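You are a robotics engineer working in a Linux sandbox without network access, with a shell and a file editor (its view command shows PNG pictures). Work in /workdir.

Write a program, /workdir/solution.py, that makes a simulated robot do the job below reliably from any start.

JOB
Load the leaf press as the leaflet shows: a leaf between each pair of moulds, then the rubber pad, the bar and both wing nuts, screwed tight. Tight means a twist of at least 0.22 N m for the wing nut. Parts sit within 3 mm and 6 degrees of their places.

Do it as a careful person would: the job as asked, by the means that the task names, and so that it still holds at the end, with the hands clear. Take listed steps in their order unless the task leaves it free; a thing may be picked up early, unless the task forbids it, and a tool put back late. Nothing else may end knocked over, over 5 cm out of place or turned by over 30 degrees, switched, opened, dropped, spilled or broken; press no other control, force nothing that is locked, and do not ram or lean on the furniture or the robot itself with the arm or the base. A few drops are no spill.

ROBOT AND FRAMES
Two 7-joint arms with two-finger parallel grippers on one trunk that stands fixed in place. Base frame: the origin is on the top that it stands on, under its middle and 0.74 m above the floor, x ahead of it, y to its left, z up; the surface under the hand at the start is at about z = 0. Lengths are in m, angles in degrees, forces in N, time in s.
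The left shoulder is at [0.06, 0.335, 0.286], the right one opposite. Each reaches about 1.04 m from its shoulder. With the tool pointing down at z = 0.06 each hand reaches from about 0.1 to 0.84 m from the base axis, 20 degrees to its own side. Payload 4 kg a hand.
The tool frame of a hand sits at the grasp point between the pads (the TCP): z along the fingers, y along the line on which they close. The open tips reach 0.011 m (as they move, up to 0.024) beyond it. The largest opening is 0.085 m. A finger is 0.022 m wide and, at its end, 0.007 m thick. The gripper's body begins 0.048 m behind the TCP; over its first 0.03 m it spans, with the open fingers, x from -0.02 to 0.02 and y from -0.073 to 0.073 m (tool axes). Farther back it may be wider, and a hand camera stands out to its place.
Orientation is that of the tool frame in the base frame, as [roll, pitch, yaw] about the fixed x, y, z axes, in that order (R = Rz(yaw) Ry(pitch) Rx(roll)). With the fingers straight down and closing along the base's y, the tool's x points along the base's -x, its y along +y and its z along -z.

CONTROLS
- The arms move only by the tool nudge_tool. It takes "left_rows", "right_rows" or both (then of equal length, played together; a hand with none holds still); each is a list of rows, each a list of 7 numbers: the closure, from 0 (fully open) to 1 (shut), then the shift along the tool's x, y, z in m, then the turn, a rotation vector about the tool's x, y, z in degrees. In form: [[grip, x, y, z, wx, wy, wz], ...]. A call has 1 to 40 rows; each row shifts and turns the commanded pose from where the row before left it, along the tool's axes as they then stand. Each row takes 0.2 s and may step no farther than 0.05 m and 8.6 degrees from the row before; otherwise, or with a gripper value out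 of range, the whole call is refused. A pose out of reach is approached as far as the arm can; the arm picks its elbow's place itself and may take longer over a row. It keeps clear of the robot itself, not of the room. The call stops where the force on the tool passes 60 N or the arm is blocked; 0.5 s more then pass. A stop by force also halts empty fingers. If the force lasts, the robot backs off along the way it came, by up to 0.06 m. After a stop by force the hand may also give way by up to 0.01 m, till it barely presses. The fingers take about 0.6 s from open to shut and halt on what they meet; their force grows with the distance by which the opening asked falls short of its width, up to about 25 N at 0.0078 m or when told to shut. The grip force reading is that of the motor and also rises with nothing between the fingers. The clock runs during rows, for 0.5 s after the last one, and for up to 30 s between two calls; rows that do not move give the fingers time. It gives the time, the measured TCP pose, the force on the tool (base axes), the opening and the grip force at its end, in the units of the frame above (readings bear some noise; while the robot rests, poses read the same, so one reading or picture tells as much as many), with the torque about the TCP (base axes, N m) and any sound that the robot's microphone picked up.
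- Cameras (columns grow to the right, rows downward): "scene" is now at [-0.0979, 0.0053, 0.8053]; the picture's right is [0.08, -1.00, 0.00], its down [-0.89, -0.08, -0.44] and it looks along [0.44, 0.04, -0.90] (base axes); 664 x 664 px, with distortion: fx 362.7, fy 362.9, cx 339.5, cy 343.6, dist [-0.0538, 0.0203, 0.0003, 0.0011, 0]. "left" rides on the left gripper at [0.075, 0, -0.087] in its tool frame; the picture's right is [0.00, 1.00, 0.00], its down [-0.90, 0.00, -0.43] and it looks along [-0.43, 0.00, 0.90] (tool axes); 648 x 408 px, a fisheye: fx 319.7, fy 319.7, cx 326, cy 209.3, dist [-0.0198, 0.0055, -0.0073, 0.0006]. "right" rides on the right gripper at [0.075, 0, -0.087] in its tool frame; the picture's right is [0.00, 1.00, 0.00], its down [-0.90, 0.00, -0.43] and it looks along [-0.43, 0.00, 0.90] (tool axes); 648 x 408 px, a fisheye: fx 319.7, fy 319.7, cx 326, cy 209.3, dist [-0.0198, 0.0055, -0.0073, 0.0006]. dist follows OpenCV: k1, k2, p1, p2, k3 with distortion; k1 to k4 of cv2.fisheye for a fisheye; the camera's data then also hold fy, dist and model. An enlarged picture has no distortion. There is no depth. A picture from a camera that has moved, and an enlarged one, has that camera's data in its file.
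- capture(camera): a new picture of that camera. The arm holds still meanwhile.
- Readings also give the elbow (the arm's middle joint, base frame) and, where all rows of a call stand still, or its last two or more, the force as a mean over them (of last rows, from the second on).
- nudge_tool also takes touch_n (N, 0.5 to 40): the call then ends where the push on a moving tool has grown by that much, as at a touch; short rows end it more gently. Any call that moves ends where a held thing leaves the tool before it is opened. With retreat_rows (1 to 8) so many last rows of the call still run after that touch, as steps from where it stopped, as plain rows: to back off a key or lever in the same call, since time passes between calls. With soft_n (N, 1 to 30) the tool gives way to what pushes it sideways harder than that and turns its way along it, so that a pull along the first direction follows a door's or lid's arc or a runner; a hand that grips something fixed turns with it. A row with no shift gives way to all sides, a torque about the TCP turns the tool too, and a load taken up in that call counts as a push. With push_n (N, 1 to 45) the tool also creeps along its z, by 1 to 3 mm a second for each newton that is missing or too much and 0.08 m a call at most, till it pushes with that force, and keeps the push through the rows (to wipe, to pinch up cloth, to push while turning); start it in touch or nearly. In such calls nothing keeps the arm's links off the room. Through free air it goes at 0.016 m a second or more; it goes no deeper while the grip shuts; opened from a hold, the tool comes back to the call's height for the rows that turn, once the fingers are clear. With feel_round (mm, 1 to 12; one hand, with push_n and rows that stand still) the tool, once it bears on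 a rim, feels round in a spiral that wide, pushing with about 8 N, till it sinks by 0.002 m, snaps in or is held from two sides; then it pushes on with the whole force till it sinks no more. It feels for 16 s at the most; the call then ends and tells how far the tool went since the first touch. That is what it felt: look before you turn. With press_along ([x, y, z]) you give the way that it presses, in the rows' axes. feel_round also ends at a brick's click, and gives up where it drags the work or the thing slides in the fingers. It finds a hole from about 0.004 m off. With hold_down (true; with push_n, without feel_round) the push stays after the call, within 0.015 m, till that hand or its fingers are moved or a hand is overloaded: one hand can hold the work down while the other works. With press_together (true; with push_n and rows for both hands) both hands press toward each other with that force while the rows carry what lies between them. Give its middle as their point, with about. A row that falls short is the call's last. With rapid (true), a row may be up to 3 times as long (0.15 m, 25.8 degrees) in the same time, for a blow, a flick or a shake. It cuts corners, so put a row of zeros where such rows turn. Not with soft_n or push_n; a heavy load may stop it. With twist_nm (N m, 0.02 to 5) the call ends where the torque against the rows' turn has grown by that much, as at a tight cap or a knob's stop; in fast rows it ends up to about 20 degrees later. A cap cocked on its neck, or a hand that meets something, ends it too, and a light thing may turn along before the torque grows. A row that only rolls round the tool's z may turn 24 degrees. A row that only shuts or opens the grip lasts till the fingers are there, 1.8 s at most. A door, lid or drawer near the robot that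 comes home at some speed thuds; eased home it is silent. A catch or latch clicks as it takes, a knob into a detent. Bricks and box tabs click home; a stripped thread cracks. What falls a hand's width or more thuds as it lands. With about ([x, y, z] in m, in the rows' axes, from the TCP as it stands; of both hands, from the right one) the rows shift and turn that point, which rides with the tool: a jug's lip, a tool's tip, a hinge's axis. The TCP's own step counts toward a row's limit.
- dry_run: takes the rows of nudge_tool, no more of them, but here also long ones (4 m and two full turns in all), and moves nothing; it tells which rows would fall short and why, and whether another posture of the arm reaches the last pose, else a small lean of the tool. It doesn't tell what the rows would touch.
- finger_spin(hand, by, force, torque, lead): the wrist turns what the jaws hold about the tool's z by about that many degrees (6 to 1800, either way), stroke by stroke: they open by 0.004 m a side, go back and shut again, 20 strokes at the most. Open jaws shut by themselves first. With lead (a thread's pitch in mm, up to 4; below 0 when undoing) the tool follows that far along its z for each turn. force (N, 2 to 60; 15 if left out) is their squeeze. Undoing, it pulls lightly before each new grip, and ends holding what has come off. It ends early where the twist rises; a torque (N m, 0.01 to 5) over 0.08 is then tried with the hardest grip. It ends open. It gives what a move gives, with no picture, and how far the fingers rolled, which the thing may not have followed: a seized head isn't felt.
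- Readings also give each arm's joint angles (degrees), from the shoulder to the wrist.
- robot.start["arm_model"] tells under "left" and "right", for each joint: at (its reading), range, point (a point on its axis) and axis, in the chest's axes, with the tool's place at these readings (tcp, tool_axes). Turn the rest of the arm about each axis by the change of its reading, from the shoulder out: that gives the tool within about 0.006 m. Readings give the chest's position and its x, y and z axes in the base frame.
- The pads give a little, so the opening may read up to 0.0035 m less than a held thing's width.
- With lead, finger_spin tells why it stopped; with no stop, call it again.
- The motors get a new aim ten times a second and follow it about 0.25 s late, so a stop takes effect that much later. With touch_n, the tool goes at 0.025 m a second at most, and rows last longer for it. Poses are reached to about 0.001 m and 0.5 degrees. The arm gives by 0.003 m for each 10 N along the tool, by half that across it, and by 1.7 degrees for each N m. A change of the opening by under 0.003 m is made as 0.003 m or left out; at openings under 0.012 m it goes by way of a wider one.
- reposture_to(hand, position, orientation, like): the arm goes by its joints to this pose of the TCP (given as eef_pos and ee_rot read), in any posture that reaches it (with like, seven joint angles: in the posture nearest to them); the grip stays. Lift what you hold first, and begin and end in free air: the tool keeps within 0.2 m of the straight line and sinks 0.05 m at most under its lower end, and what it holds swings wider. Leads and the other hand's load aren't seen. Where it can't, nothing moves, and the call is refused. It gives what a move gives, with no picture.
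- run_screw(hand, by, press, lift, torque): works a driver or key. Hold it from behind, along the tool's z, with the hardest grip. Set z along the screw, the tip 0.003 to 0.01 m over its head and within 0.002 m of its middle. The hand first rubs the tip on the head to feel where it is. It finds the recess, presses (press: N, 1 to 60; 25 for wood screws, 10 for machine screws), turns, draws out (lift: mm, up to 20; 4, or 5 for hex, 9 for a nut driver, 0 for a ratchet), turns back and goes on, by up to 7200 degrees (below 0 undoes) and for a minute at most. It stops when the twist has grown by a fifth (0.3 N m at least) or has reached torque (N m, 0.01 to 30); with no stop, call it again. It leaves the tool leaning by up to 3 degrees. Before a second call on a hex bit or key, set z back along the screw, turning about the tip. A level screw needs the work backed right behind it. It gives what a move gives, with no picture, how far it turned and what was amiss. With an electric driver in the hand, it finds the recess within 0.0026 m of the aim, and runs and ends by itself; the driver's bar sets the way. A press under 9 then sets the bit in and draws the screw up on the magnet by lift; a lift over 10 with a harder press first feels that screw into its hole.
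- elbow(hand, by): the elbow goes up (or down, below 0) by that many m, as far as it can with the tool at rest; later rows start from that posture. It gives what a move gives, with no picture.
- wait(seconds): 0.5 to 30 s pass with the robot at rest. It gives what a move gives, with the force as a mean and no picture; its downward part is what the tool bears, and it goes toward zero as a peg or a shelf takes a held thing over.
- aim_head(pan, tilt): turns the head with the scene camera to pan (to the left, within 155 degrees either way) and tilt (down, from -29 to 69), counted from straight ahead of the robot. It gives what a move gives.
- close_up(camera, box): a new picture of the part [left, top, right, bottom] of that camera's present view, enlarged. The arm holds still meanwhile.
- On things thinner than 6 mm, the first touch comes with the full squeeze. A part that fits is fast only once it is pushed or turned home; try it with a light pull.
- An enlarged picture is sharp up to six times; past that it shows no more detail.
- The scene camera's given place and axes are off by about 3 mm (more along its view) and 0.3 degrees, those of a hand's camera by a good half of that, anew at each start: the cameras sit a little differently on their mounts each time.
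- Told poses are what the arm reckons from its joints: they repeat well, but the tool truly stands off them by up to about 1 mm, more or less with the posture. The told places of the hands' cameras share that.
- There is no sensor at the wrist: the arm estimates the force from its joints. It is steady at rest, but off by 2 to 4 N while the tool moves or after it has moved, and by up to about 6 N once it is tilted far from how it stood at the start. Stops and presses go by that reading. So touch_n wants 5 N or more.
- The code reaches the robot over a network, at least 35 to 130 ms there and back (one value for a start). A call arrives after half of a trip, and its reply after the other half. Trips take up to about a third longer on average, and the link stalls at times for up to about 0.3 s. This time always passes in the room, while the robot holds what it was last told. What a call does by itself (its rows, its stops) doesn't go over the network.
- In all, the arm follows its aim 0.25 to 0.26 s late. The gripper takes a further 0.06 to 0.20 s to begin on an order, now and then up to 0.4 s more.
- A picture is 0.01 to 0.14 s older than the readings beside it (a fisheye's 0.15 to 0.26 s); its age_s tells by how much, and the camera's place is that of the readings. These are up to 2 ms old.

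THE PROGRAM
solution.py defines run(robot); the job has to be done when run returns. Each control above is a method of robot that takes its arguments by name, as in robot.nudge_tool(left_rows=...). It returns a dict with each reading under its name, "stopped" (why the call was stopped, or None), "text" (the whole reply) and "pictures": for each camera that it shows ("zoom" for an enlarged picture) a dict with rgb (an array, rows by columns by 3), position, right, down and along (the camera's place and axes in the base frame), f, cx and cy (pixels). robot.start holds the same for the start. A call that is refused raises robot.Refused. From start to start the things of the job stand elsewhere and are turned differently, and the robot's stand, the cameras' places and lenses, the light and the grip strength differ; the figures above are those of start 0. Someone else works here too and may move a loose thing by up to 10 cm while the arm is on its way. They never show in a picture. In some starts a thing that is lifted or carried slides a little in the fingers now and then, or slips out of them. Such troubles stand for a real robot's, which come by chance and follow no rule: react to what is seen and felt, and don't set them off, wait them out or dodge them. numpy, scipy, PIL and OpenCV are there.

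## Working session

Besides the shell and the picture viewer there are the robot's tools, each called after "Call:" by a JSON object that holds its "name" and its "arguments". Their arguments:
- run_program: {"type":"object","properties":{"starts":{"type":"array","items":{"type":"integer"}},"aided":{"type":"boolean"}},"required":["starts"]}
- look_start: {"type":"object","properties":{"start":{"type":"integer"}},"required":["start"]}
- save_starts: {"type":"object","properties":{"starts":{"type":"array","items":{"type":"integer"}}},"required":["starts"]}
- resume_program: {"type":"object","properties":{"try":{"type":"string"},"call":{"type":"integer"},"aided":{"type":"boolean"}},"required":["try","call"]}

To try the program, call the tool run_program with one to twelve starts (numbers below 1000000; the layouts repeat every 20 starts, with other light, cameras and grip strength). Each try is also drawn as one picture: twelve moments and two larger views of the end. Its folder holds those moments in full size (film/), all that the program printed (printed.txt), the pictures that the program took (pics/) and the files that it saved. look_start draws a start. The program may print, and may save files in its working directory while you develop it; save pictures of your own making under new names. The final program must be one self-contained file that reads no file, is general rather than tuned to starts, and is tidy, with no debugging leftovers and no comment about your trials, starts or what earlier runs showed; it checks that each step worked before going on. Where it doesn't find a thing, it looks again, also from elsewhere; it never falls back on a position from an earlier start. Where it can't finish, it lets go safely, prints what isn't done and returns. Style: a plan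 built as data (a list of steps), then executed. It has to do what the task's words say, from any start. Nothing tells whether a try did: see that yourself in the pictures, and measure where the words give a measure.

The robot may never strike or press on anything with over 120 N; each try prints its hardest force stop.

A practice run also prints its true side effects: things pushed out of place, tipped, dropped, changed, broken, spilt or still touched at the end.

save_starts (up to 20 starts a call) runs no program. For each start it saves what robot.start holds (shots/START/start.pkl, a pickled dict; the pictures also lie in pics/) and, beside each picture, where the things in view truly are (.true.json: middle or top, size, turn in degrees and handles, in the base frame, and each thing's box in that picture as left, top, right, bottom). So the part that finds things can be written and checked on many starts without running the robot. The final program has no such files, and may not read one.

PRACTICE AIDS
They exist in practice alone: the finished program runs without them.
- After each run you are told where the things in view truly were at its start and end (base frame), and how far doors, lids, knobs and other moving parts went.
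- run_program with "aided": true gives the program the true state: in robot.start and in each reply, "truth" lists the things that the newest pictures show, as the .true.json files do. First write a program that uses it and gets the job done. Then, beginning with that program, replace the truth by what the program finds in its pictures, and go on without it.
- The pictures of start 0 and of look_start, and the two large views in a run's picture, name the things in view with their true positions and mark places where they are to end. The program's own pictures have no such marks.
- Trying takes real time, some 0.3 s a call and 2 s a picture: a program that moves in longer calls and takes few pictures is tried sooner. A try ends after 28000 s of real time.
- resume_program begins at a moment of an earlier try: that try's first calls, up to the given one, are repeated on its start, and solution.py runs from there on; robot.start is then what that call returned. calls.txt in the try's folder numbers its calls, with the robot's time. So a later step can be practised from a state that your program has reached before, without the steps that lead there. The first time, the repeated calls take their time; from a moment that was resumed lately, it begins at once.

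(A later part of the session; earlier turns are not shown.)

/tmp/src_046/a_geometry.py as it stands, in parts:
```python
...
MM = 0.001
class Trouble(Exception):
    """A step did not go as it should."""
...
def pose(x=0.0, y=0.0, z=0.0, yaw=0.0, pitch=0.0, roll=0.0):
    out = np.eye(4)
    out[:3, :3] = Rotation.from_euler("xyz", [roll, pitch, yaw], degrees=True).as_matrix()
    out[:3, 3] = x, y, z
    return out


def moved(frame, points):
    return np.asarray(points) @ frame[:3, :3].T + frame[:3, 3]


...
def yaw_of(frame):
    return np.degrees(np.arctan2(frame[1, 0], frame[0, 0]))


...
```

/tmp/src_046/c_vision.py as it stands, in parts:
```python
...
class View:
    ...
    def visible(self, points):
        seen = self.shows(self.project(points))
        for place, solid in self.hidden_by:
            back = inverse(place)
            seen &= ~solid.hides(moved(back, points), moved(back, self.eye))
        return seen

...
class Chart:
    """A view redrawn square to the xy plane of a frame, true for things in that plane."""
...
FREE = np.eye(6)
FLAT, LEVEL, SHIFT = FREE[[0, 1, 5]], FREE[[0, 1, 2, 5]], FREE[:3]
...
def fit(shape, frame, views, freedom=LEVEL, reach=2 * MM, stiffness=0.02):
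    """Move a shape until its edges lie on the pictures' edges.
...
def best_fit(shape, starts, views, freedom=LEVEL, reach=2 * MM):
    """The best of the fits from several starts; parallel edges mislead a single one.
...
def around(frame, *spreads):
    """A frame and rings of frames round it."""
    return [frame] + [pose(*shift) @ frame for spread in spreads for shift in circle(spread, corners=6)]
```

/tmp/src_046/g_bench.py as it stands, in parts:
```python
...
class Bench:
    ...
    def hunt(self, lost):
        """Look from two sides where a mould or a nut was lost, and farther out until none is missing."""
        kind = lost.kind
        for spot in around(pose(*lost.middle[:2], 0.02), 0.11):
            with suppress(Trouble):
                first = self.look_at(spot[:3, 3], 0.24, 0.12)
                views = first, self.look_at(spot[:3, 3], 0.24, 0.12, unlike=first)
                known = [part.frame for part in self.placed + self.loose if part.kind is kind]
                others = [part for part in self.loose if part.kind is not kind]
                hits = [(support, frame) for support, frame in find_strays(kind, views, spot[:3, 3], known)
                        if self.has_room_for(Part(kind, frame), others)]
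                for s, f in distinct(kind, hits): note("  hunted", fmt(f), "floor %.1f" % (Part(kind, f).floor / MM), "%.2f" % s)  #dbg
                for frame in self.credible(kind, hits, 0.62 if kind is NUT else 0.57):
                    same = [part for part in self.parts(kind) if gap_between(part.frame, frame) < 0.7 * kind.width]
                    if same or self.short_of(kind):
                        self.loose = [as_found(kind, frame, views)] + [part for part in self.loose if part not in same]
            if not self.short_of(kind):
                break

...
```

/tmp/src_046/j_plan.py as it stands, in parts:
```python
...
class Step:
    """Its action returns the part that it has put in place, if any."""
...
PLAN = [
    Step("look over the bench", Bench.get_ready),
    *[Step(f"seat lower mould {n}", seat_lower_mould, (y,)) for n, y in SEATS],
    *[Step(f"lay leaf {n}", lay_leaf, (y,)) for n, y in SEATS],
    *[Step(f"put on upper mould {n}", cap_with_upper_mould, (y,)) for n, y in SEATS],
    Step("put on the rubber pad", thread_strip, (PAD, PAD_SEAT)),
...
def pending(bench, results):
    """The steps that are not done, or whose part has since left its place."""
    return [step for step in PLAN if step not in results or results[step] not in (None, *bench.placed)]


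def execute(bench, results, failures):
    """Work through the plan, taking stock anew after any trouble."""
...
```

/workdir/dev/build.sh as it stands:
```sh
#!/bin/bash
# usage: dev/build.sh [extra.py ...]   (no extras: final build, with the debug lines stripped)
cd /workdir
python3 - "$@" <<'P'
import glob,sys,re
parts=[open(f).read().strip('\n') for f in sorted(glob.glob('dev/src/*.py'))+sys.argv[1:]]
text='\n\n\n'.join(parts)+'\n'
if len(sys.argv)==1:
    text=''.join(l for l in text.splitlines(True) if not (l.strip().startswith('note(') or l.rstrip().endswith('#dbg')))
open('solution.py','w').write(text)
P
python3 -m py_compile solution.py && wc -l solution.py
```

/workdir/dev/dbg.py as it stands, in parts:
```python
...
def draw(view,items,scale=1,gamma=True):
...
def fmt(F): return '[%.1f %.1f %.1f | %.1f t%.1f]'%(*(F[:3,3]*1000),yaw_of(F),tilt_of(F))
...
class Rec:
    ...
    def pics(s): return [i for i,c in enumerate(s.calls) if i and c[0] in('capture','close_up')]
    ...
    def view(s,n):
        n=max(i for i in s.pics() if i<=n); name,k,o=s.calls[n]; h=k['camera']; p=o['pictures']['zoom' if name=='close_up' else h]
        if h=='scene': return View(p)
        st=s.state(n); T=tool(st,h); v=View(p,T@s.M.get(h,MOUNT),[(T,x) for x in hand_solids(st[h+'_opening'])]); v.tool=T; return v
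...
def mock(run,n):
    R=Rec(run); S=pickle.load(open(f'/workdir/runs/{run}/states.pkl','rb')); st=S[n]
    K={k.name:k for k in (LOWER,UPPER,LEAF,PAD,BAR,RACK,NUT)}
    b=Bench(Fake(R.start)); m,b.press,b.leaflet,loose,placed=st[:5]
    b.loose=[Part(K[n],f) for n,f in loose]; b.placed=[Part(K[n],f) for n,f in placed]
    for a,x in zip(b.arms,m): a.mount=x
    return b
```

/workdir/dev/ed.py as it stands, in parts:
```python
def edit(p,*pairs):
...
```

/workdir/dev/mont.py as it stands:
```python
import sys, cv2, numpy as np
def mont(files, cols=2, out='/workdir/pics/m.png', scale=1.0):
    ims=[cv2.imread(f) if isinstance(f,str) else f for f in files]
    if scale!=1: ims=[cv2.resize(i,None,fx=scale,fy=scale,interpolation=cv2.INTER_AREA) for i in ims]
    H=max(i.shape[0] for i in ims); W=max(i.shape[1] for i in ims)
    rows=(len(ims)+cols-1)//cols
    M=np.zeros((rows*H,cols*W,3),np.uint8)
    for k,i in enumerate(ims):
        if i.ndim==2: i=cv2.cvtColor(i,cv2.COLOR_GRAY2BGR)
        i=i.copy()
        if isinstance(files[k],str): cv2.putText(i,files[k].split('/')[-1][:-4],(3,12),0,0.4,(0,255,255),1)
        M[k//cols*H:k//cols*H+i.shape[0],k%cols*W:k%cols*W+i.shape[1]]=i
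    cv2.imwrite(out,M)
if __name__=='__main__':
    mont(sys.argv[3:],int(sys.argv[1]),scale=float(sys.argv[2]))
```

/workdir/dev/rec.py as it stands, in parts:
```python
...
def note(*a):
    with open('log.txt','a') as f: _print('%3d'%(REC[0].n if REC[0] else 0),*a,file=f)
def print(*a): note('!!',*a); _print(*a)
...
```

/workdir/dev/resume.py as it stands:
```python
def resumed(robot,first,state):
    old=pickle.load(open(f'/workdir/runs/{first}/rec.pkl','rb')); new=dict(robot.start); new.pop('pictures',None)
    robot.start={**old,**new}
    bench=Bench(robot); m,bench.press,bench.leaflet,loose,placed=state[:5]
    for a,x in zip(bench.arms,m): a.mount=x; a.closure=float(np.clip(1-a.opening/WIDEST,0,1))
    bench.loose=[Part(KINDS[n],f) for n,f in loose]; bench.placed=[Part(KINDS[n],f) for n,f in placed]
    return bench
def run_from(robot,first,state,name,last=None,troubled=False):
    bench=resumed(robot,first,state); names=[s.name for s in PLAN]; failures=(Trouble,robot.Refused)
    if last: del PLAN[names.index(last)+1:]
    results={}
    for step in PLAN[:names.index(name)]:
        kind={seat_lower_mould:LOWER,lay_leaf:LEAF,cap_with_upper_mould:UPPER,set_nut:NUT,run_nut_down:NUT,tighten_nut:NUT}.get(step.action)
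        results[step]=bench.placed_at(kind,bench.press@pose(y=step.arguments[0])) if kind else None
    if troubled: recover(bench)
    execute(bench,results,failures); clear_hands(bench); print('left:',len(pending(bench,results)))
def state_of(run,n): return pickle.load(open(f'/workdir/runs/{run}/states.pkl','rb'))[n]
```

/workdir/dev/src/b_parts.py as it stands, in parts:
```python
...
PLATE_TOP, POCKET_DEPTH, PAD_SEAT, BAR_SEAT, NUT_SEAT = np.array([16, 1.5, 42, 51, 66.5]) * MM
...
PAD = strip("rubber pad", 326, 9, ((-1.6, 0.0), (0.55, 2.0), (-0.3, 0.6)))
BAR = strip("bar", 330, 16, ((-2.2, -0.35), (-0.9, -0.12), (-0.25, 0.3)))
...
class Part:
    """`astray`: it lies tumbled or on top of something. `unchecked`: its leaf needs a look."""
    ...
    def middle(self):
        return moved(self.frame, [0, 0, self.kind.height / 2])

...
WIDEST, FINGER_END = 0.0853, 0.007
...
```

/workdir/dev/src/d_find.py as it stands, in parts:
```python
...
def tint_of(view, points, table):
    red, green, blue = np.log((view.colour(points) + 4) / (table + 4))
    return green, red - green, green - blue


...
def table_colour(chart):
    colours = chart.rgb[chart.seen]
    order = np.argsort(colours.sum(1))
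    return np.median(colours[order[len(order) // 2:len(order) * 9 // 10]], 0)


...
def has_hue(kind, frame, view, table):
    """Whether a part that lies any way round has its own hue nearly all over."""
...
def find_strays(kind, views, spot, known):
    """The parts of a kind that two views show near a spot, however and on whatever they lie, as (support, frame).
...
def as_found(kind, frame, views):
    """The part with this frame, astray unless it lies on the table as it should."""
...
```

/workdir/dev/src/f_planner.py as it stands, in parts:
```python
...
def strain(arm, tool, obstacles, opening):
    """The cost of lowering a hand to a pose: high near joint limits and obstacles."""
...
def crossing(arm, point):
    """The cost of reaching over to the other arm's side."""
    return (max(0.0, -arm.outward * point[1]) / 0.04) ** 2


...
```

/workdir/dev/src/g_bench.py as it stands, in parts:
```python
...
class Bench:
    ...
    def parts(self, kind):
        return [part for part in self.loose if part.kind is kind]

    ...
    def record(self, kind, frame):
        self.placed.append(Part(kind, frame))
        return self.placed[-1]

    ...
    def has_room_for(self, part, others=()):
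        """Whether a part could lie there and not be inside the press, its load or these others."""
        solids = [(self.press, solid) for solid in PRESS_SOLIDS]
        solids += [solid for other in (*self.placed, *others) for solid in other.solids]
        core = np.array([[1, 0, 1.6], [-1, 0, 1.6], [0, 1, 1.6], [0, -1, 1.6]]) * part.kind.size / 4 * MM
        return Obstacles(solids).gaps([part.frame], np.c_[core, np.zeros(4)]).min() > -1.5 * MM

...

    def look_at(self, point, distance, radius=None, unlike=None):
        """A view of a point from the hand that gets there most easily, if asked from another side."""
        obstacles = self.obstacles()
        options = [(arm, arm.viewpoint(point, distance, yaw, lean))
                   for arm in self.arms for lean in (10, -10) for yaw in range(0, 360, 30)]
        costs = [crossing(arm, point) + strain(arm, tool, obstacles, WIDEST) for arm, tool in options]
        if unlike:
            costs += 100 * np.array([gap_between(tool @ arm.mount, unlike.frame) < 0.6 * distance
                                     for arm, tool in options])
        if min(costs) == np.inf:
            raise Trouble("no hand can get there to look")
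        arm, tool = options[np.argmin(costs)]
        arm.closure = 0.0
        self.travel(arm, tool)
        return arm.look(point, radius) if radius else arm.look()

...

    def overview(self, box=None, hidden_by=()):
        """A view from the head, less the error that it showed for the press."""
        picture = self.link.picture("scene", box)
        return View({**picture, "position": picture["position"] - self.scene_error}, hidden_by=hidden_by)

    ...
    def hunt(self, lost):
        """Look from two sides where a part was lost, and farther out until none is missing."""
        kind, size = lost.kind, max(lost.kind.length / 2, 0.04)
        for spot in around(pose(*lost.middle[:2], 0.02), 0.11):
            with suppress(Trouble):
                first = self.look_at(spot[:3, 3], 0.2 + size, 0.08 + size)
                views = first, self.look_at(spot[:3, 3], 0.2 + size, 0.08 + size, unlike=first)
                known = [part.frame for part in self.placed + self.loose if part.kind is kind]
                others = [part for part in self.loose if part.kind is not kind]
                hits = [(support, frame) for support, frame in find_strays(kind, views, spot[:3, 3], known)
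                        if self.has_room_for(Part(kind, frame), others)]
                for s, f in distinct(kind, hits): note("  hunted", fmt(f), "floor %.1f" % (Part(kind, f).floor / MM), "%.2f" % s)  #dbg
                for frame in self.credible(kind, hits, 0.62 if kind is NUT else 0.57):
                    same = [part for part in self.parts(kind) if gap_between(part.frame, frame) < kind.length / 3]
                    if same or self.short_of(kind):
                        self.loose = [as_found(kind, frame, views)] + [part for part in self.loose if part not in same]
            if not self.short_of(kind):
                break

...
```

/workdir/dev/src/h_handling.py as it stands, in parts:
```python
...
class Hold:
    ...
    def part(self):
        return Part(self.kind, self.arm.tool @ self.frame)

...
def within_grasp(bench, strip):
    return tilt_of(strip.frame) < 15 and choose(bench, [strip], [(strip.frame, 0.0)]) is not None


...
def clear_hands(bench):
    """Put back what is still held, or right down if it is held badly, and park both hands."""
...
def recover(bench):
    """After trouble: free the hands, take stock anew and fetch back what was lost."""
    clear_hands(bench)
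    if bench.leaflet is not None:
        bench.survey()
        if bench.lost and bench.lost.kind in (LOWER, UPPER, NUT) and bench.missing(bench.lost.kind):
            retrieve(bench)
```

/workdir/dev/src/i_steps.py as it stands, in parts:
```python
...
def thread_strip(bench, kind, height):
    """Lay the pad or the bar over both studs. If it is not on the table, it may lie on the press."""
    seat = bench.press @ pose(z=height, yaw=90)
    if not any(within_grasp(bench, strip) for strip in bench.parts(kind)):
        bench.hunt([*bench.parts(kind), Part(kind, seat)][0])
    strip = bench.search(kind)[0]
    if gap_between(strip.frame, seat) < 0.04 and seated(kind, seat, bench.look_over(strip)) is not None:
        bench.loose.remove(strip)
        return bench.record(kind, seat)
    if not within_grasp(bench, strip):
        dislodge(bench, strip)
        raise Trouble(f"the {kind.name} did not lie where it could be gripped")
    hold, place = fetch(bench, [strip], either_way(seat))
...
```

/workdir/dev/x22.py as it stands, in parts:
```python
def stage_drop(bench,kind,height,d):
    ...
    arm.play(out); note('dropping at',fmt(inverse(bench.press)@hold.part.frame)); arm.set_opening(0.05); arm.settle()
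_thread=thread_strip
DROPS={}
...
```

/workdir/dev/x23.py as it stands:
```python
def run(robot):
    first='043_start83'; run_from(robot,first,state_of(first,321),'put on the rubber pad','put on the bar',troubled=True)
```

Call:
{"name": "resume_program", "arguments": {"try": "048_start83", "call": 405}}

```text
start 83: the program ran to its end; ended at 832 s after 134 calls; force stops 0; side effects: none; picture: runs/058_start83/film.png
truly, at the start (base frame, m): lower mould middle [0.259, 0.136, 0.011], turned -91.0 degrees; leaf blank middle [0.462, 0.228, 0.019], turned -85.0 degrees; upper mould middle [0.224, -0.321, 0.006], turned -81.0 degrees; lower mould middle [0.144, 0.195, 0.011], turned -117.0 degrees; leaf blank middle [0.467, 0.173, 0.019], turned -85.0 degrees; upper mould middle [0.225, -0.406, 0.006], turned 1.0 degrees; lower mould middle [0.361, 0.158, 0.011], turned -99.0 degrees; leaf blank middle [0.471, 0.117, 0.019], turned -85.0 degrees; upper mould middle [0.325, -0.323, 0.006], turned -92.0 degrees; lower mould middle [0.272, 0.293, 0.011], turned -98.0 degrees; leaf blank middle [0.476, 0.061, 0.019], turned -85.0 degrees; upper mould middle [0.328, -0.449, 0.006], turned -110.0 degrees; rubber pad middle [0.186, -0.074, 0.005], turned -103.0 degrees; press bar middle [0.474, -0.15, 0.008], turned -91.0 degrees; wing nut middle [0.419, -0.374, 0.012], turned -46.0 degrees; wing nut middle [0.42, -0.476, 0.01], turned 2.0 degrees
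truly, at the end (base frame, m): lower mould middle [0.338, -0.175, 0.027], turned -90.0 degrees; upper mould middle [0.337, -0.11, 0.036], turned -90.0 degrees; lower mould middle [0.337, -0.11, 0.027], turned 90.0 degrees; upper mould middle [0.339, -0.042, 0.036], turned -90.0 degrees; lower mould middle [0.338, 0.022, 0.027], turned 90.0 degrees; upper mould middle [0.338, -0.175, 0.036], turned -90.0 degrees; lower mould middle [0.339, -0.042, 0.027], turned -90.0 degrees; upper mould middle [0.339, 0.023, 0.036], turned 90.0 degrees; rubber pad middle [0.338, -0.075, 0.047], turned -90.0 degrees; press bar middle [0.337, -0.075, 0.059], turned -90.0 degrees; wing nut middle [0.419, -0.374, 0.012], turned -46.0 degrees; wing nut middle [0.42, -0.476, 0.01], turned 2.0 degrees; green stock box middle [0.648, 0.374, 0.029], turned -88.0 degrees; leaf rest middle [0.493, 0.148, 0.009], turned -77.0 degrees
put on the bar: the bar is not held as it should be
left: 0
```

```bash
cd /workdir; cut -c1-200 runs/058_start83/log.txt | grep -v "^ *[0-9]*   \(hole\|in hand\|stud\|speck\|wing nut\|rack\|felt\|lowered\)" | head -50
```

```text
 13   rubber pad [187.5 -71.6 0.0 | 76.9 t0.0]
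 13   bar [469.9 -103.0 0.0 | 86.8 t0.0]
 13 put on the rubber pad
 13   right grip 40 lean 12 cost 2.1 [187.5 -71.6 0.0 | 76.9 t0.0]
 16   sighted [1.5 1.6 0.0 | -0.2 t0.0] 0.97
 20   sighted [-0.0 -0.5 0.8 | -0.1 t0.0] 0.98
 34   wiggled False [-0.11 -0.55 -5.28] [-1.9, 0.7, -1.3]
 37   ends [-19.04  -3.59] [-6.4, 0.0, 0.8]
 48   wiggled False [-1.22 -0.67 -6.21] [-4.9, 4.8, -1.2]
 51   ends [-14.32  -8.23] [-7.2, 1.8, 3.4]
 57   placed [-1.2 1.0 0.2 | -0.4 t0.2] corner 0.7 0.94
 57 put on the bar
 57   right grip 40 lean 0 cost 0.9 [469.9 -103.0 0.0 | 86.8 t0.0]
 62   sighted [10.7 2.9 0.0 | 0.5 t0.0] 0.93
 67   sighted [0.0 0.1 3.8 | -0.0 t0.0] 0.89
 70   opening 0.0276 0.0
 70 !! put on the bar: the bar is not held as it should be
 87   bar [470.4 -103.0 0.0 | 86.9 t0.0]
 87 put on the bar
 87   right grip 40 lean 0 cost 0.9 [470.4 -103.0 0.0 | 86.9 t0.0]
 90   sighted [1.7 4.1 0.0 | 0.7 t0.0] 0.95
 96   sighted [-0.0 -0.6 4.7 | 0.0 t0.0] 0.91
111   wiggled False [-0.5  -0.89 -5.79] [-3.8, 2.9, -5.6]
114   ends [-12.92 -11.72] [-3.8, 1.1, -4.4]
122   placed [-0.6 2.1 0.1 | -0.4 t0.1] corner 0.4 0.98
134 !! left: 0
```

```bash
cd /workdir; echo 0 > /tmp/cnt; echo "[([0.056],[0.066,0.063]),([0.05,0.06],[0.068,0.025]),([0.025],[0.064,0.071])]" > /tmp/drops; dev/build.sh dev/resume.py dev/x22.py dev/rec.py
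```

```text
2198 solution.py
```

Call:
{"name": "resume_program", "arguments": {"try": "043_start83", "call": 321, "aided": true}}

```text
start 83: the program ran to its end; ended at 929 s after 307 calls; force stops 0; side effects: none; picture: runs/059_start83/film.png
truly, at the start (base frame, m): lower mould middle [0.259, 0.136, 0.011], turned -91.0 degrees; leaf blank middle [0.462, 0.228, 0.019], turned -85.0 degrees; upper mould middle [0.224, -0.321, 0.006], turned -81.0 degrees; lower mould middle [0.144, 0.195, 0.011], turned -117.0 degrees; leaf blank middle [0.467, 0.173, 0.019], turned -85.0 degrees; upper mould middle [0.225, -0.406, 0.006], turned 1.0 degrees; lower mould middle [0.361, 0.158, 0.011], turned -99.0 degrees; leaf blank middle [0.471, 0.117, 0.019], turned -85.0 degrees; upper mould middle [0.325, -0.323, 0.006], turned -92.0 degrees; lower mould middle [0.272, 0.293, 0.011], turned -98.0 degrees; leaf blank middle [0.476, 0.061, 0.019], turned -85.0 degrees; upper mould middle [0.328, -0.449, 0.006], turned -110.0 degrees; rubber pad middle [0.186, -0.074, 0.005], turned -103.0 degrees; press bar middle [0.474, -0.15, 0.008], turned -91.0 degrees; wing nut middle [0.419, -0.374, 0.012], turned -46.0 degrees; wing nut middle [0.42, -0.476, 0.01], turned 2.0 degrees
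truly, at the end (base frame, m): lower mould middle [0.338, -0.175, 0.027], turned -90.0 degrees; upper mould middle [0.337, -0.11, 0.036], turned -90.0 degrees; lower mould middle [0.337, -0.11, 0.027], turned 90.0 degrees; upper mould middle [0.339, -0.042, 0.036], turned -90.0 degrees; lower mould middle [0.338, 0.022, 0.027], turned 90.0 degrees; upper mould middle [0.338, -0.175, 0.036], turned -90.0 degrees; lower mould middle [0.339, -0.042, 0.027], turned -90.0 degrees; upper mould middle [0.339, 0.023, 0.036], turned 90.0 degrees; rubber pad middle [0.338, -0.077, 0.047], turned -90.0 degrees; press bar middle [0.426, -0.09, 0.02], turned -90.0 degrees; wing nut middle [0.419, -0.374, 0.012], turned -46.0 degrees; wing nut middle [0.42, -0.476, 0.01], turned 2.0 degrees; green stock box middle [0.648, 0.374, 0.029], turned -88.0 degrees; leaf rest middle [0.469, 0.145, 0.009], turned -85.0 degrees
put on the rubber pad: staged drop
put on the bar: staged drop
put on the bar: staged drop
put on the bar: the bar is no longer where it was
put on the bar: the bar is no longer where it was
put on the bar: the bar is no longer where it was
put on the bar: the bar is no longer where it was
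put on the bar: the bar is no longer where it was
put on the bar: the bar is no longer where it was
put on the bar: the bar is no longer where it was
left: 1
```

```bash
cd /workdir; cut -c1-200 runs/059_start83/log.txt | grep -v "^ *[0-9]*   \(hole\|in hand\|stud\|speck\|wing nut\|rack\|felt\|lowered\|wiggled\|ends\)" | head -70
```

```text
  0 put on the rubber pad
  0   right grip 40 lean 12 cost 2.1 [187.1 -74.1 0.0 | 76.8 t0.0]
  5   sighted [-1.0 0.8 0.0 | -0.2 t0.0] 0.96
  9   sighted [0.0 -0.0 0.8 | 0.0 t0.0] 0.97
 13 dropping at [-56.0 7.5 115.3 | 85.0 t0.4]
 15 !! put on the rubber pad: staged drop
 34   rubber pad [180.9 -63.4 0.0 | 84.8 t0.0]
 34   bar [475.1 -153.4 0.0 | 88.8 t0.0]
 34 put on the rubber pad
 34   truth [([0.18, -0.06, 0.005], -95.0, 0), ([0.474, -0.15, 0.008], -91.0, 0)]
 34   right grip 40 lean 12 cost 2.0 [180.9 -63.4 0.0 | 84.8 t0.0]
 37   sighted [1.4 1.4 0.0 | -0.2 t0.0] 0.93
 43   sighted [-0.0 -0.4 0.7 | -0.0 t0.0] 0.95
 71   placed [-2.7 1.5 0.1 | -0.1 t0.3] corner 0.9 0.97
 71 put on the bar
 71   right grip 40 lean 0 cost 0.9 [475.1 -153.4 0.0 | 88.8 t0.0]
 76   sighted [1.9 1.8 0.0 | -0.1 t0.0] 0.95
 80   sighted [-0.0 -0.2 0.2 | 0.1 t0.0] 0.93
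 84 dropping at [65.8 -26.6 116.0 | 89.4 t0.3]
 85   SOUND heard: thud
 86 !! put on the bar: staged drop
103   bar [439.0 -106.3 0.0 | 98.4 t0.0]
103 put on the bar
103   right grip 40 lean 0 cost 1.0 [439.0 -106.3 0.0 | 98.4 t0.0]
106   sighted [1.2 1.8 0.0 | -0.1 t0.0] 0.94
111   sighted [-0.0 -0.2 -0.1 | 0.0 t0.0] 0.92
115 dropping at [63.0 -14.5 115.6 | 95.4 t0.1]
117 !! put on the bar: staged drop
134   bar [430.1 -94.0 0.0 | 89.7 t0.0]
134 put on the bar
134   truth [([0.338, -0.077, 0.047], -90.0, 0), ([0.426, -0.09, 0.02], -90.0, 90)]
134   right grip 40 lean 0 cost 1.9 [430.1 -94.0 0.0 | 89.7 t0.0]
137   sighted [8.0 -5.7 0.0 | -0.0 t0.0] 0.68
141   sighted [-0.0 0.8 0.4 | 0.3 t0.0] 0.27
141 !! put on the bar: the bar is no longer where it was
158   bar [430.2 -93.7 0.0 | 89.7 t0.0]
158 put on the bar
158   truth [([0.338, -0.077, 0.047], -90.0, 0), ([0.426, -0.09, 0.02], -90.0, 90)]
158   right grip 40 lean 0 cost 1.8 [430.2 -93.7 0.0 | 89.7 t0.0]
161   sighted [17.0 -6.7 0.0 | -0.4 t0.0] 0.67
166   sighted [-0.0 0.7 -2.2 | 0.0 t0.0] 0.26
166 !! put on the bar: the bar is no longer where it was
183   bar [430.2 -94.2 0.0 | 89.7 t0.0]
183 put on the bar
183   truth [([0.338, -0.077, 0.047], -90.0, 0), ([0.426, -0.09, 0.02], -90.0, 90)]
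183   right grip 40 lean 0 cost 1.8 [430.2 -94.2 0.0 | 89.7 t0.0]
186   sighted [7.5 -6.6 0.0 | -0.2 t0.0] 0.63
195   sighted [-0.0 0.7 0.8 | 0.8 t0.0] 0.24
195 !! put on the bar: the bar is no longer where it was
212   bar [430.1 -94.2 0.0 | 89.7 t0.0]
212 put on the bar
212   truth [([0.338, -0.077, 0.047], -90.0, 0), ([0.426, -0.09, 0.02], -90.0, 90)]
212   right grip 40 lean 0 cost 1.9 [430.1 -94.2 0.0 | 89.7 t0.0]
215   sighted [6.8 -5.7 0.0 | -0.1 t0.0] 0.70
220   sighted [-0.0 0.5 -1.1 | 0.4 t0.0] 0.29
220 !! put on the bar: the bar is no longer where it was
239   bar [430.1 -93.8 0.0 | 89.6 t0.0]
239 put on the bar
239   truth [([0.338, -0.077, 0.047], -90.0, 0), ([0.426, -0.09, 0.02], -90.0, 90)]
239   right grip 40 lean 0 cost 1.9 [430.1 -93.8 0.0 | 89.6 t0.0]
242   sighted [-1.3 -5.8 0.0 | -0.0 t0.0] 0.69
246   sighted [0.0 1.4 0.3 | -0.1 t0.0] 0.29
246 !! put on the bar: the bar is no longer where it was
263   bar [430.1 -94.2 0.0 | 89.6 t0.0]
263 put on the bar
263   truth [([0.338, -0.077, 0.047], -90.0, 0), ([0.426, -0.09, 0.02], -90.0, 90)]
263   right grip 40 lean 0 cost 1.9 [430.1 -94.2 0.0 | 89.6 t0.0]
266   sighted [13.8 -6.8 0.0 | -0.2 t0.0] 0.63
271   sighted [0.0 0.5 -2.6 | -0.5 t0.0] 0.26
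271 !! put on the bar: the bar is no longer where it was
```

```bash
cd /workdir; cat > /tmp/t4.py <<'E'
exec(open('/workdir/dev/dbg.py').read())
R0=Rec('043_start83'); b=mock('043_start83',321)
for run,ns,spot,kind in (('050_start83',(31,34),(0.183,-0.06),PAD),('049_start83',(32,36),(0.274,-0.065),PAD)):
    R=Rec(run); R.start={**R0.start,**R.start}; R.M={a.side:a.mount for a in b.arms}
    views=[R.view(n) for n in ns]
    for s,F in find_strays(kind,views,np.r_[spot,0.02],[]):
        p=Part(kind,F); print(run,'%.2f'%s,fmt(F),p.middle*1000)
        rest=pose(*p.middle[:2],yaw=yaw_of(F))
        for sp in ((2*MM,),(2*MM,6*MM)):
            G,t=best_fit(kind.body,around(rest,*sp),views,FLAT); print('  flat %.2f'%t,fmt(G))
        print('  ',fmt(as_found(kind,F,views).frame))
E
python3 /tmp/t4.py
```

```text
050_start83 0.95 [188.1 -58.7 13.6 | 80.0 t25.2] [189.96 -59.02  17.63]
  flat 0.47 [188.7 -56.7 0.0 | 79.7 t0.0]
  flat 0.57 [184.9 -55.6 0.0 | 80.0 t0.0]
   [188.1 -58.7 13.6 | 80.0 t25.2]
049_start83 0.95 [270.6 -62.6 8.8 | -90.5 t25.3] [268.68 -62.58  12.9 ]
  flat 0.62 [268.8 -62.7 0.0 | -90.4 t0.0]
  flat 0.62 [268.8 -62.7 0.0 | -90.4 t0.0]
   [270.6 -62.6 8.8 | -90.5 t25.3]
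```

```bash
cd /workdir; cat > /tmp/t5.py <<'E'
exec(open('/workdir/dev/dbg.py').read())
R0=Rec('043_start83'); b=mock('043_start83',321)
for run,ns,F in (('050_start83',(31,34),pose(0.182,-0.057,0,80)),('049_start83',(32,36),None),('055_start83',(42,46),None),('054_start83',(42,46),None)):
    R=Rec(run); R.start={**R0.start,**R.start}; R.M={a.side:a.mount for a in b.arms}
    views=[R.view(n) for n in ns]; print(run,[v.eye for v in views])
    if F is not None:
        for fr in (FLAT,FREE):
            G,t=fit(PAD.body,F,views,fr,3*MM); print(fmt(G),t)
E
python3 /tmp/t5.py
```

```text
050_start83 [array([ 0.38, -0.07,  0.37]), array([ 0.28, -0.28,  0.31])]
[183.0 -55.6 0.0 | 79.6 t0.0] 0.7314216124010235
[187.8 -59.5 10.8 | 80.4 t5.3] 0.8602491116042968
049_start83 [array([ 0.39, -0.07,  0.37]), array([ 0.08, -0.07,  0.32])]
055_start83 [array([ 0.43, -0.08,  0.37]), array([ 0.13, -0.08,  0.32])]
054_start83 [array([ 0.44, -0.08,  0.37]), array([ 0.13, -0.08,  0.32])]
```

```bash
cd /workdir; cat > /tmp/e5.py <<'E'
exec(open('dev/ed.py').read())
edit('g_bench.py',
 ('''    def look_at(self, point, distance, radius=None, unlike=None):
        """A view of a point from the hand that gets there most easily, if asked from another side."""
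''','''    def look_at(self, point, distance, radius=None, suits=lambda eye: True):
        """A view of a point from the hand that most easily gets its camera to a place that suits."""
'''),
 (('''        costs = [crossing(arm, point) + strain(arm, tool, obstacles, WIDEST) for''','''        if min(costs) == np.inf:'''),
 '''        costs = [crossing(arm, point) + strain(arm, tool, obstacles, WIDEST) + 100 * (not suits((tool @ arm.mount)[:3, 3]))
                 for arm, tool in options]
'''.replace("(tool @ arm.mount)[:3, 3]","tool @ arm.mount").replace("suits(tool","suits(tool")),
 ('suits=lambda eye: True','suits=lambda camera: True'),
 ('''    def overview(self, box''','''    def look_from_two_sides(self, point, kind):
        """The cameras stand apart; for a strip they do so across the press, along which it is carried."""
        size, axes = (kind.length / 2, 1) if kind.long else (0.04, 2)
        first = self.look_at(point, 0.2 + size, 0.08 + size)
        return first, self.look_at(point, 0.2 + size, 0.08 + size, lambda camera: np.linalg.norm(
            (camera - first.frame)[:axes, 3]) > 0.6 * (0.2 + size))

    def overview(self, box'''),
 ('''        kind, size = lost.kind, max(lost.kind.length / 2, 0.04)
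''','''        kind = lost.kind
'''),
 (('''                first = self.look_at(spot[:3, 3], 0.2 + size''','''                known = [part.frame for part in self.placed + self.loose if part.kind is kind]'''),
 '''                views = self.look_from_two_sides(spot[:3, 3], kind)
'''))
edit('i_steps.py',
 ('''    if not any(within_grasp(bench, strip) for strip in bench.parts(kind)):
''','''    elusive = sum(miss.kind is kind for miss in bench.misses) > 1
    if elusive or not any(within_grasp(bench, strip) for strip in bench.parts(kind)):
'''))
E
python3 /tmp/e5.py; dev/build.sh dev/resume.py dev/x23.py dev/rec.py; python3 dev/lint.py | grep -v leftover; awk 'length>120' dev/src/*.py | grep -v "note(" | cut -c1-150; sed -n '440,446p' runs/059_start83/calls.txt
cat > dev/x24.py <<'E'
def run(robot):
    first='043_start83'; bench=resumed(robot,first,state_of(first,321)); pad=bench.parts(PAD)[0]
    bench.loose.remove(pad); bench.record(PAD,bench.press@pose(z=PAD_SEAT,yaw=90))
    del PLAN[[s.name for s in PLAN].index('put on the bar')+1:]; del PLAN[:-1]
    recover(bench); results={}; execute(bench,results,(Trouble,robot.Refused)); clear_hands(bench); print('left:',len(pending(bench,results)))
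E
dev/build.sh dev/resume.py dev/x24.py dev/rec.py
```

```text
2177 solution.py
440 663.1 s nudge_tool
441 664.2 s wait
442 665.1 s nudge_tool
443 666.5 s nudge_tool
444 667.5 s wait
445 671.7 s nudge_tool
446 672.7 s wait
2180 solution.py
```

Call:
{"name": "resume_program", "arguments": {"try": "059_start83", "call": 444}}

```text
start 83: the program ran to its end; ended at 1964 s after 348 calls; force stops 0; side effects: none; picture: runs/060_start83/film.png
truly, at the start (base frame, m): lower mould middle [0.259, 0.136, 0.011], turned -91.0 degrees; leaf blank middle [0.462, 0.228, 0.019], turned -85.0 degrees; upper mould middle [0.224, -0.321, 0.006], turned -81.0 degrees; lower mould middle [0.144, 0.195, 0.011], turned -117.0 degrees; leaf blank middle [0.467, 0.173, 0.019], turned -85.0 degrees; upper mould middle [0.225, -0.406, 0.006], turned 1.0 degrees; lower mould middle [0.361, 0.158, 0.011], turned -99.0 degrees; leaf blank middle [0.471, 0.117, 0.019], turned -85.0 degrees; upper mould middle [0.325, -0.323, 0.006], turned -92.0 degrees; lower mould middle [0.272, 0.293, 0.011], turned -98.0 degrees; leaf blank middle [0.476, 0.061, 0.019], turned -85.0 degrees; upper mould middle [0.328, -0.449, 0.006], turned -110.0 degrees; rubber pad middle [0.186, -0.074, 0.005], turned -103.0 degrees; press bar middle [0.474, -0.15, 0.008], turned -91.0 degrees; wing nut middle [0.419, -0.374, 0.012], turned -46.0 degrees; wing nut middle [0.42, -0.476, 0.01], turned 2.0 degrees
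truly, at the end (base frame, m): lower mould middle [0.338, -0.175, 0.027], turned -90.0 degrees; upper mould middle [0.339, -0.109, 0.036], turned -89.0 degrees; lower mould middle [0.339, -0.109, 0.027], turned 90.0 degrees; upper mould middle [0.338, -0.044, 0.036], turned -90.0 degrees; lower mould middle [0.338, 0.022, 0.027], turned 90.0 degrees; upper mould middle [0.338, -0.175, 0.036], turned -90.0 degrees; lower mould middle [0.338, -0.044, 0.027], turned -90.0 degrees; upper mould middle [0.339, 0.022, 0.036], turned 90.0 degrees; rubber pad middle [0.247, -0.055, 0.005], turned -95.0 degrees; press bar middle [0.338, -0.075, 0.05], turned -90.0 degrees; wing nut middle [0.419, -0.374, 0.012], turned -46.0 degrees; wing nut middle [0.42, -0.476, 0.01], turned 2.0 degrees; green stock box middle [0.648, 0.374, 0.029], turned -88.0 degrees; leaf rest middle [0.469, 0.145, 0.009], turned -85.0 degrees
put on the bar: the bar does not sit in its place
put on the bar: no bar is to be found
put on the bar: no bar is to be found
left: 0
```

```bash
cd /workdir; cut -c1-200 runs/060_start83/log.txt | grep -v "^ *[0-9]*   \(hole\|in hand\|stud\|speck\|wing nut\|rack\|felt\|lowered\|wiggled\|ends\)" | head -60
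```

```text
 17   bar [471.0 -153.1 0.0 | 87.7 t0.0]
 17 put on the bar
 17   right grip 40 lean 0 cost 0.9 [471.0 -153.1 0.0 | 87.7 t0.0]
 20   sighted [1.7 1.8 0.0 | -0.1 t0.0] 0.95
 24   sighted [-0.0 -0.2 0.3 | -0.1 t0.0] 0.95
 49   placed [-1.3 1.4 -8.8 | -0.0 t0.2] corner -8.4 0.98
 54   placed [-3.4 2.2 -11.5 | 0.3 t0.6] corner -9.9 0.82
 54 !! put on the bar: the bar does not sit in its place
 69   bar
 69 put on the bar
172 !! put on the bar: no bar is to be found
187   bar
187 put on the bar
290 !! put on the bar: no bar is to be found
307   bar
307 put on the bar
335   hunted [333.5 -51.8 50.1 | 90.4 t20.5] floor 43.0 0.62
340   placed [2.7 0.5 -5.8 | 0.8 t2.3] corner 0.8 0.73
348 !! left: 0
```

```bash
cd /workdir; cat > /tmp/t6.py <<'E'
exec(open('/workdir/dev/dbg.py').read())
R0=Rec('043_start83'); b=mock('043_start83',321)
R=Rec('060_start83'); R.start={**R0.start,**R.start}; R.M={a.side:a.mount for a in b.arms}
ns=[n for n in R.pics() if n>69][:2]; views=[R.view(n) for n in ns]; print(ns,[v.eye for v in views])
F=pose(0.338,-0.075,0.042,90); G,t=fit(BAR.body,F,views,FREE,3*MM); print(fmt(G),t)
tables=[table_colour(Chart(v,pose(0.338,-0.075,0),0.235,3*MM)) for v in views]
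for v,tb in zip(views,tables):
    shares = itertools.product(np.linspace(-0.42, 0.42, 7), np.linspace(-0.4, 0.4, 5), (0.3, 0.7))
    inside = moved(G, np.array(list(shares)) * BAR.size * MM)
    hues = np.array([tint_of(v, p[None], tb)[1:] for p in inside[v.visible(inside)]]); print(has_hue(BAR,G,v,tb),len(hues),np.percentile(hues,[5,50,95],axis=0).T)
cv2.imwrite('/workdir/pics/m.png',np.hstack([cv2.resize(draw(v,[(BAR.body,G)]),(600,600)) for v in views]))
E
python3 /tmp/t6.py; grep -n "def match" -A38 dev/src/c_vision.py
```

```text
[72, 76] [array([ 0.44, -0.08,  0.37]), array([ 0.13, -0.08,  0.32])]
[337.4 -75.9 43.1 | 90.0 t0.4] 0.8947881514238629
True 70 [[-0.26 -0.22 -0.16]
 [-0.02  0.02  0.06]]
True 70 [[-0.3  -0.23 -0.17]
 [-0.01  0.02  0.06]]
102:    def match(self, shape, attitudes, count=1, apart=0.02, others=()):
103-        """Best places (score, frame) for a shape, here and in other views' charts of the same plane."""
104-        scores = np.array([np.mean([chart.scores(shape, attitude) for chart in (self, *others)], 0)
105-                           for attitude in attitudes])
106-        best, which = scores.max(0), scores.argmax(0)
107-        found = []
108-        for _ in range(count):
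109-            cell = np.unravel_index(best.argmax(), best.shape)
110-            found.append((float(best[cell]), self.frame @ pose(*self.grid[cell]) @ attitudes[which[cell]]))
111-            cv2.circle(best, (int(cell[1]), int(cell[0])), int(apart / self.step), -1.0, -1)
112-        return found
113-
114-
115-def edge_offsets(view, points, tangents, reach):
116-    """How far the picture's edges lie off these edge points, across them, in pixels."""
117-    pixels = view.project(points)
118-    along = view.project(points + tangents * 0.1 * MM) - pixels
119-    scale = view.picture["f"] / np.linalg.norm(points - view.eye, axis=1).mean()
120-    foreshortening = np.linalg.norm(along, axis=1) / (0.1 * MM * scale)
121-    along = unit(along)
122-    across = along[:, ::-1] * [1, -1]
123-    reach = max(reach * scale, 1.5)
124-    steps = np.arange(-np.ceil(reach) - 2, np.ceil(reach) + 2.25, 0.5)
125-    lines = pixels[:, None] + steps[None, :, None] * across[:, None]
126-    profile = sum(view.at(lines + k * along[:, None]) for k in (-2, -1, 0, 1, 2)) / 5
127-    slope = np.linalg.norm(profile[:, 2:] - profile[:, :-2], axis=2)
128-    steps = steps[1:-1]
129-    peaks = np.zeros_like(slope)
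130-    middle = slope[:, 1:-1]
131-    peaks[:, 1:-1] = middle * (middle >= slope[:, :-2]) * (middle > slope[:, 2:])
132-    pick = (peaks * np.exp(-(steps / reach) ** 2)).argmax(1).clip(1, len(steps) - 2)
133-    rows = np.arange(len(pick))
134-    before, peak, after = (slope[rows, pick + k] for k in (-1, 0, 1))
135-    offsets = steps[pick] + 0.25 * ((after - before) / np.maximum(2 * peak - before - after, 1e-6)).clip(-1, 1)
136-    clarity = peaks[rows, pick] ** 2 / (peaks[rows, pick] ** 2 + (0.02 * profile.mean((1, 2)) + 1.5) ** 2)
137-    return pixels, across, offsets, clarity, np.minimum(foreshortening, 1) * view.shows(pixels), scale
138-
139-
140-# The ways in which a thing may move in a fit: rows of a shift and a turn, in the base axes.
```

View /workdir/pics/m.png

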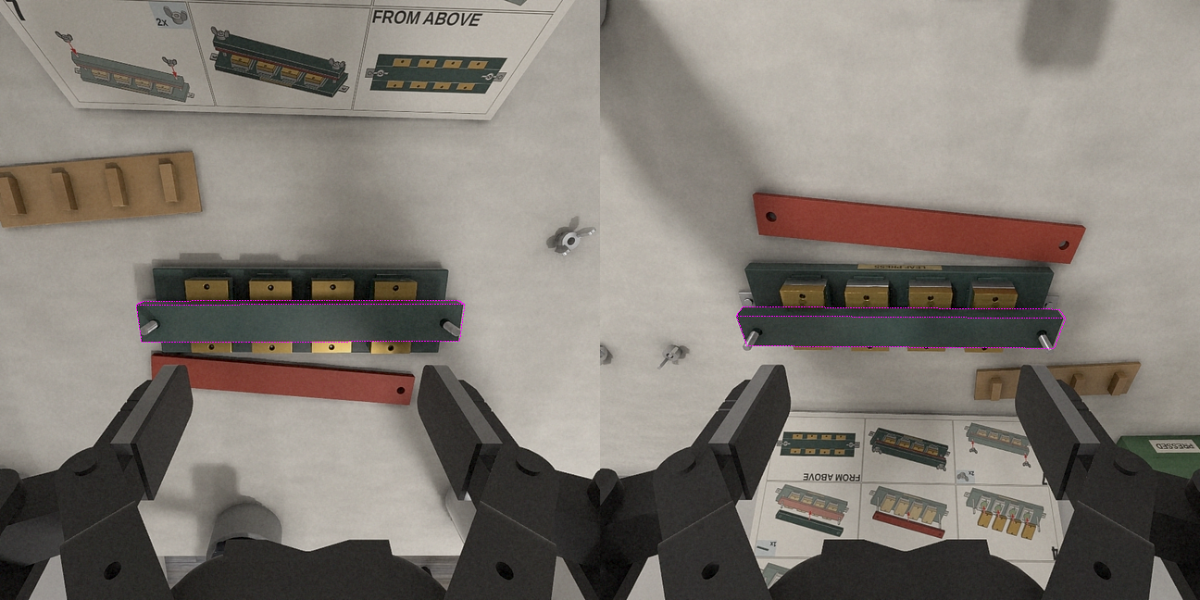

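```bash
cd /workdir; grep -n "put on the bar\|put on the left\|put on the rubber" runs/043_start83/log.txt; cat >> /tmp/t6.py <<'E'
b.record(PAD,b.press@pose(z=PAD_SEAT,yaw=90))
for s,F in find_strays(BAR,views,np.array([0.338,-0.076,0.02]),[]): print('%.2f'%s,fmt(F),b.has_room_for(Part(BAR,F)))
E
python3 /tmp/t6.py | tail -1
```

```text
111:321 put on the rubber pad
127:364 put on the bar
141:401 put on the left wing nut
0.89 [337.4 -75.9 43.1 | 90.0 t0.4] False
```

Call:
{"name": "resume_program", "arguments": {"try": "043_start83", "call": 401}}

```text
start 83: the program ran to its end; ended at 715 s after 37 calls; force stops 0; side effects: none; picture: runs/061_start83/film.png
truly, at the start (base frame, m): lower mould middle [0.259, 0.136, 0.011], turned -91.0 degrees; leaf blank middle [0.462, 0.228, 0.019], turned -85.0 degrees; upper mould middle [0.224, -0.321, 0.006], turned -81.0 degrees; lower mould middle [0.144, 0.195, 0.011], turned -117.0 degrees; leaf blank middle [0.467, 0.173, 0.019], turned -85.0 degrees; upper mould middle [0.225, -0.406, 0.006], turned 1.0 degrees; lower mould middle [0.361, 0.158, 0.011], turned -99.0 degrees; leaf blank middle [0.471, 0.117, 0.019], turned -85.0 degrees; upper mould middle [0.325, -0.323, 0.006], turned -92.0 degrees; lower mould middle [0.272, 0.293, 0.011], turned -98.0 degrees; leaf blank middle [0.476, 0.061, 0.019], turned -85.0 degrees; upper mould middle [0.328, -0.449, 0.006], turned -110.0 degrees; rubber pad middle [0.186, -0.074, 0.005], turned -103.0 degrees; press bar middle [0.474, -0.15, 0.008], turned -91.0 degrees; wing nut middle [0.419, -0.374, 0.012], turned -46.0 degrees; wing nut middle [0.42, -0.476, 0.01], turned 2.0 degrees
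truly, at the end (base frame, m): lower mould middle [0.338, -0.175, 0.027], turned -90.0 degrees; upper mould middle [0.337, -0.11, 0.036], turned -90.0 degrees; lower mould middle [0.337, -0.11, 0.027], turned 90.0 degrees; upper mould middle [0.339, -0.042, 0.036], turned -90.0 degrees; lower mould middle [0.338, 0.022, 0.027], turned 90.0 degrees; upper mould middle [0.338, -0.175, 0.036], turned -90.0 degrees; lower mould middle [0.339, -0.042, 0.027], turned -90.0 degrees; upper mould middle [0.339, 0.023, 0.036], turned 90.0 degrees; rubber pad middle [0.338, -0.076, 0.047], turned 90.0 degrees; press bar middle [0.338, -0.076, 0.059], turned -90.0 degrees; wing nut middle [0.419, -0.374, 0.012], turned -46.0 degrees; wing nut middle [0.42, -0.476, 0.01], turned 2.0 degrees; green stock box middle [0.648, 0.374, 0.029], turned -88.0 degrees; leaf rest middle [0.469, 0.145, 0.009], turned -85.0 degrees
left: 0
```

```bash
cd /workdir; cut -c1-200 runs/061_start83/log.txt | head -20
python3 - <<'E'
s=open('dev/x22.py').read()
s=s[:s.index('_thread=thread_strip')]+'''
ATTEMPTS=18
DROPS=[0.063,0.066,0.064,0.061,0.065,0.063,0.067,0.062,0.064]
def staged(bench,kind,height):
    tr=[(t['centre'],t['yaw'],t['tilt']) for t in bench.link.readings.get('truth',[]) if t['name']=='press bar']; note('  truth',tr)
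    if tr and 15<tr[0][2]<165: DROPS.clear()
    if DROPS and bench.parts(kind) and within_grasp(bench,bench.parts(kind)[0]):
        stage_drop(bench,kind,height,DROPS.pop(0)); raise Trouble('staged drop')
    return thread_strip(bench,kind,height)
def run(robot):
    first='043_start83'; bench=resumed(robot,first,state_of(first,364))
    PLAN[:]=[Step('bar',staged,(BAR,BAR_SEAT))]
    results={}; execute(bench,results,(Trouble,robot.Refused)); clear_hands(bench); print('left:',len(pending(bench,results)))
'''
open('dev/x25.py','w').write(s)
E
dev/build.sh dev/resume.py dev/x25.py dev/rec.py
```

```text
 18   speck [ 413.34 -472.15   10.  ] [417.8 -468.2 9.6 | 1.1 t90.0] 0.85
 19   speck [ 413.44 -370.15   10.  ] [418.1 -377.9 0.0 | -46.5 t0.0] 0.85
 19   rack [470.6 148.7 0.0 | 94.4 t0.0]
 19   bar
 19   wing nut [417.8 -468.2 9.6 | 1.1 t90.0] [418.1 -377.9 0.0 | -46.5 t0.0]
 19 put on the bar
 26   hunted [337.4 -76.7 51.7 | 90.1 t0.4] floor 51.0 0.83
 29   placed [-0.4 2.0 -2.7 | 0.2 t0.4] corner -1.6 0.86
 37 !! left: 0
2202 solution.py
```

Call:
{"name": "resume_program", "arguments": {"try": "043_start83", "call": 364, "aided": true}}

```text
start 83: the program ran to its end; ended at 1463 s after 429 calls; force stops 0; side effects: none; picture: runs/062_start83/film.png
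truly, at the start (base frame, m): lower mould middle [0.259, 0.136, 0.011], turned -91.0 degrees; leaf blank middle [0.462, 0.228, 0.019], turned -85.0 degrees; upper mould middle [0.224, -0.321, 0.006], turned -81.0 degrees; lower mould middle [0.144, 0.195, 0.011], turned -117.0 degrees; leaf blank middle [0.467, 0.173, 0.019], turned -85.0 degrees; upper mould middle [0.225, -0.406, 0.006], turned 1.0 degrees; lower mould middle [0.361, 0.158, 0.011], turned -99.0 degrees; leaf blank middle [0.471, 0.117, 0.019], turned -85.0 degrees; upper mould middle [0.325, -0.323, 0.006], turned -92.0 degrees; lower mould middle [0.272, 0.293, 0.011], turned -98.0 degrees; leaf blank middle [0.476, 0.061, 0.019], turned -85.0 degrees; upper mould middle [0.328, -0.449, 0.006], turned -110.0 degrees; rubber pad middle [0.186, -0.074, 0.005], turned -103.0 degrees; press bar middle [0.474, -0.15, 0.008], turned -91.0 degrees; wing nut middle [0.419, -0.374, 0.012], turned -46.0 degrees; wing nut middle [0.42, -0.476, 0.01], turned 2.0 degrees
truly, at the end (base frame, m): lower mould middle [0.338, -0.175, 0.027], turned -90.0 degrees; upper mould middle [0.337, -0.11, 0.036], turned -90.0 degrees; lower mould middle [0.337, -0.11, 0.027], turned 90.0 degrees; upper mould middle [0.339, -0.042, 0.036], turned -90.0 degrees; lower mould middle [0.338, 0.022, 0.027], turned 90.0 degrees; upper mould middle [0.338, -0.175, 0.036], turned -90.0 degrees; lower mould middle [0.339, -0.042, 0.027], turned -90.0 degrees; upper mould middle [0.339, 0.023, 0.036], turned 90.0 degrees; rubber pad middle [0.337, -0.076, 0.047], turned 90.0 degrees; press bar middle [0.339, -0.076, 0.059], turned -90.0 degrees; wing nut middle [0.419, -0.374, 0.012], turned -46.0 degrees; wing nut middle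 [0.42, -0.476, 0.01], turned 2.0 degrees; green stock box middle [0.648, 0.374, 0.029], turned -88.0 degrees; leaf rest middle [0.496, 0.152, 0.009], turned -79.0 degrees
bar: the bar is not held as it should be
bar: staged drop
bar: staged drop
bar: staged drop
bar: the bar did not lie where it could be gripped
bar: the bar did not lie where it could be gripped
bar: the bar did not lie where it could be gripped
bar: the bar did not lie where it could be gripped
bar: the bar is no longer where it was
bar: the bar is no longer where it was
bar: the bar did not lie where it could be gripped
bar: the bar did not lie where it could be gripped
left: 0
```

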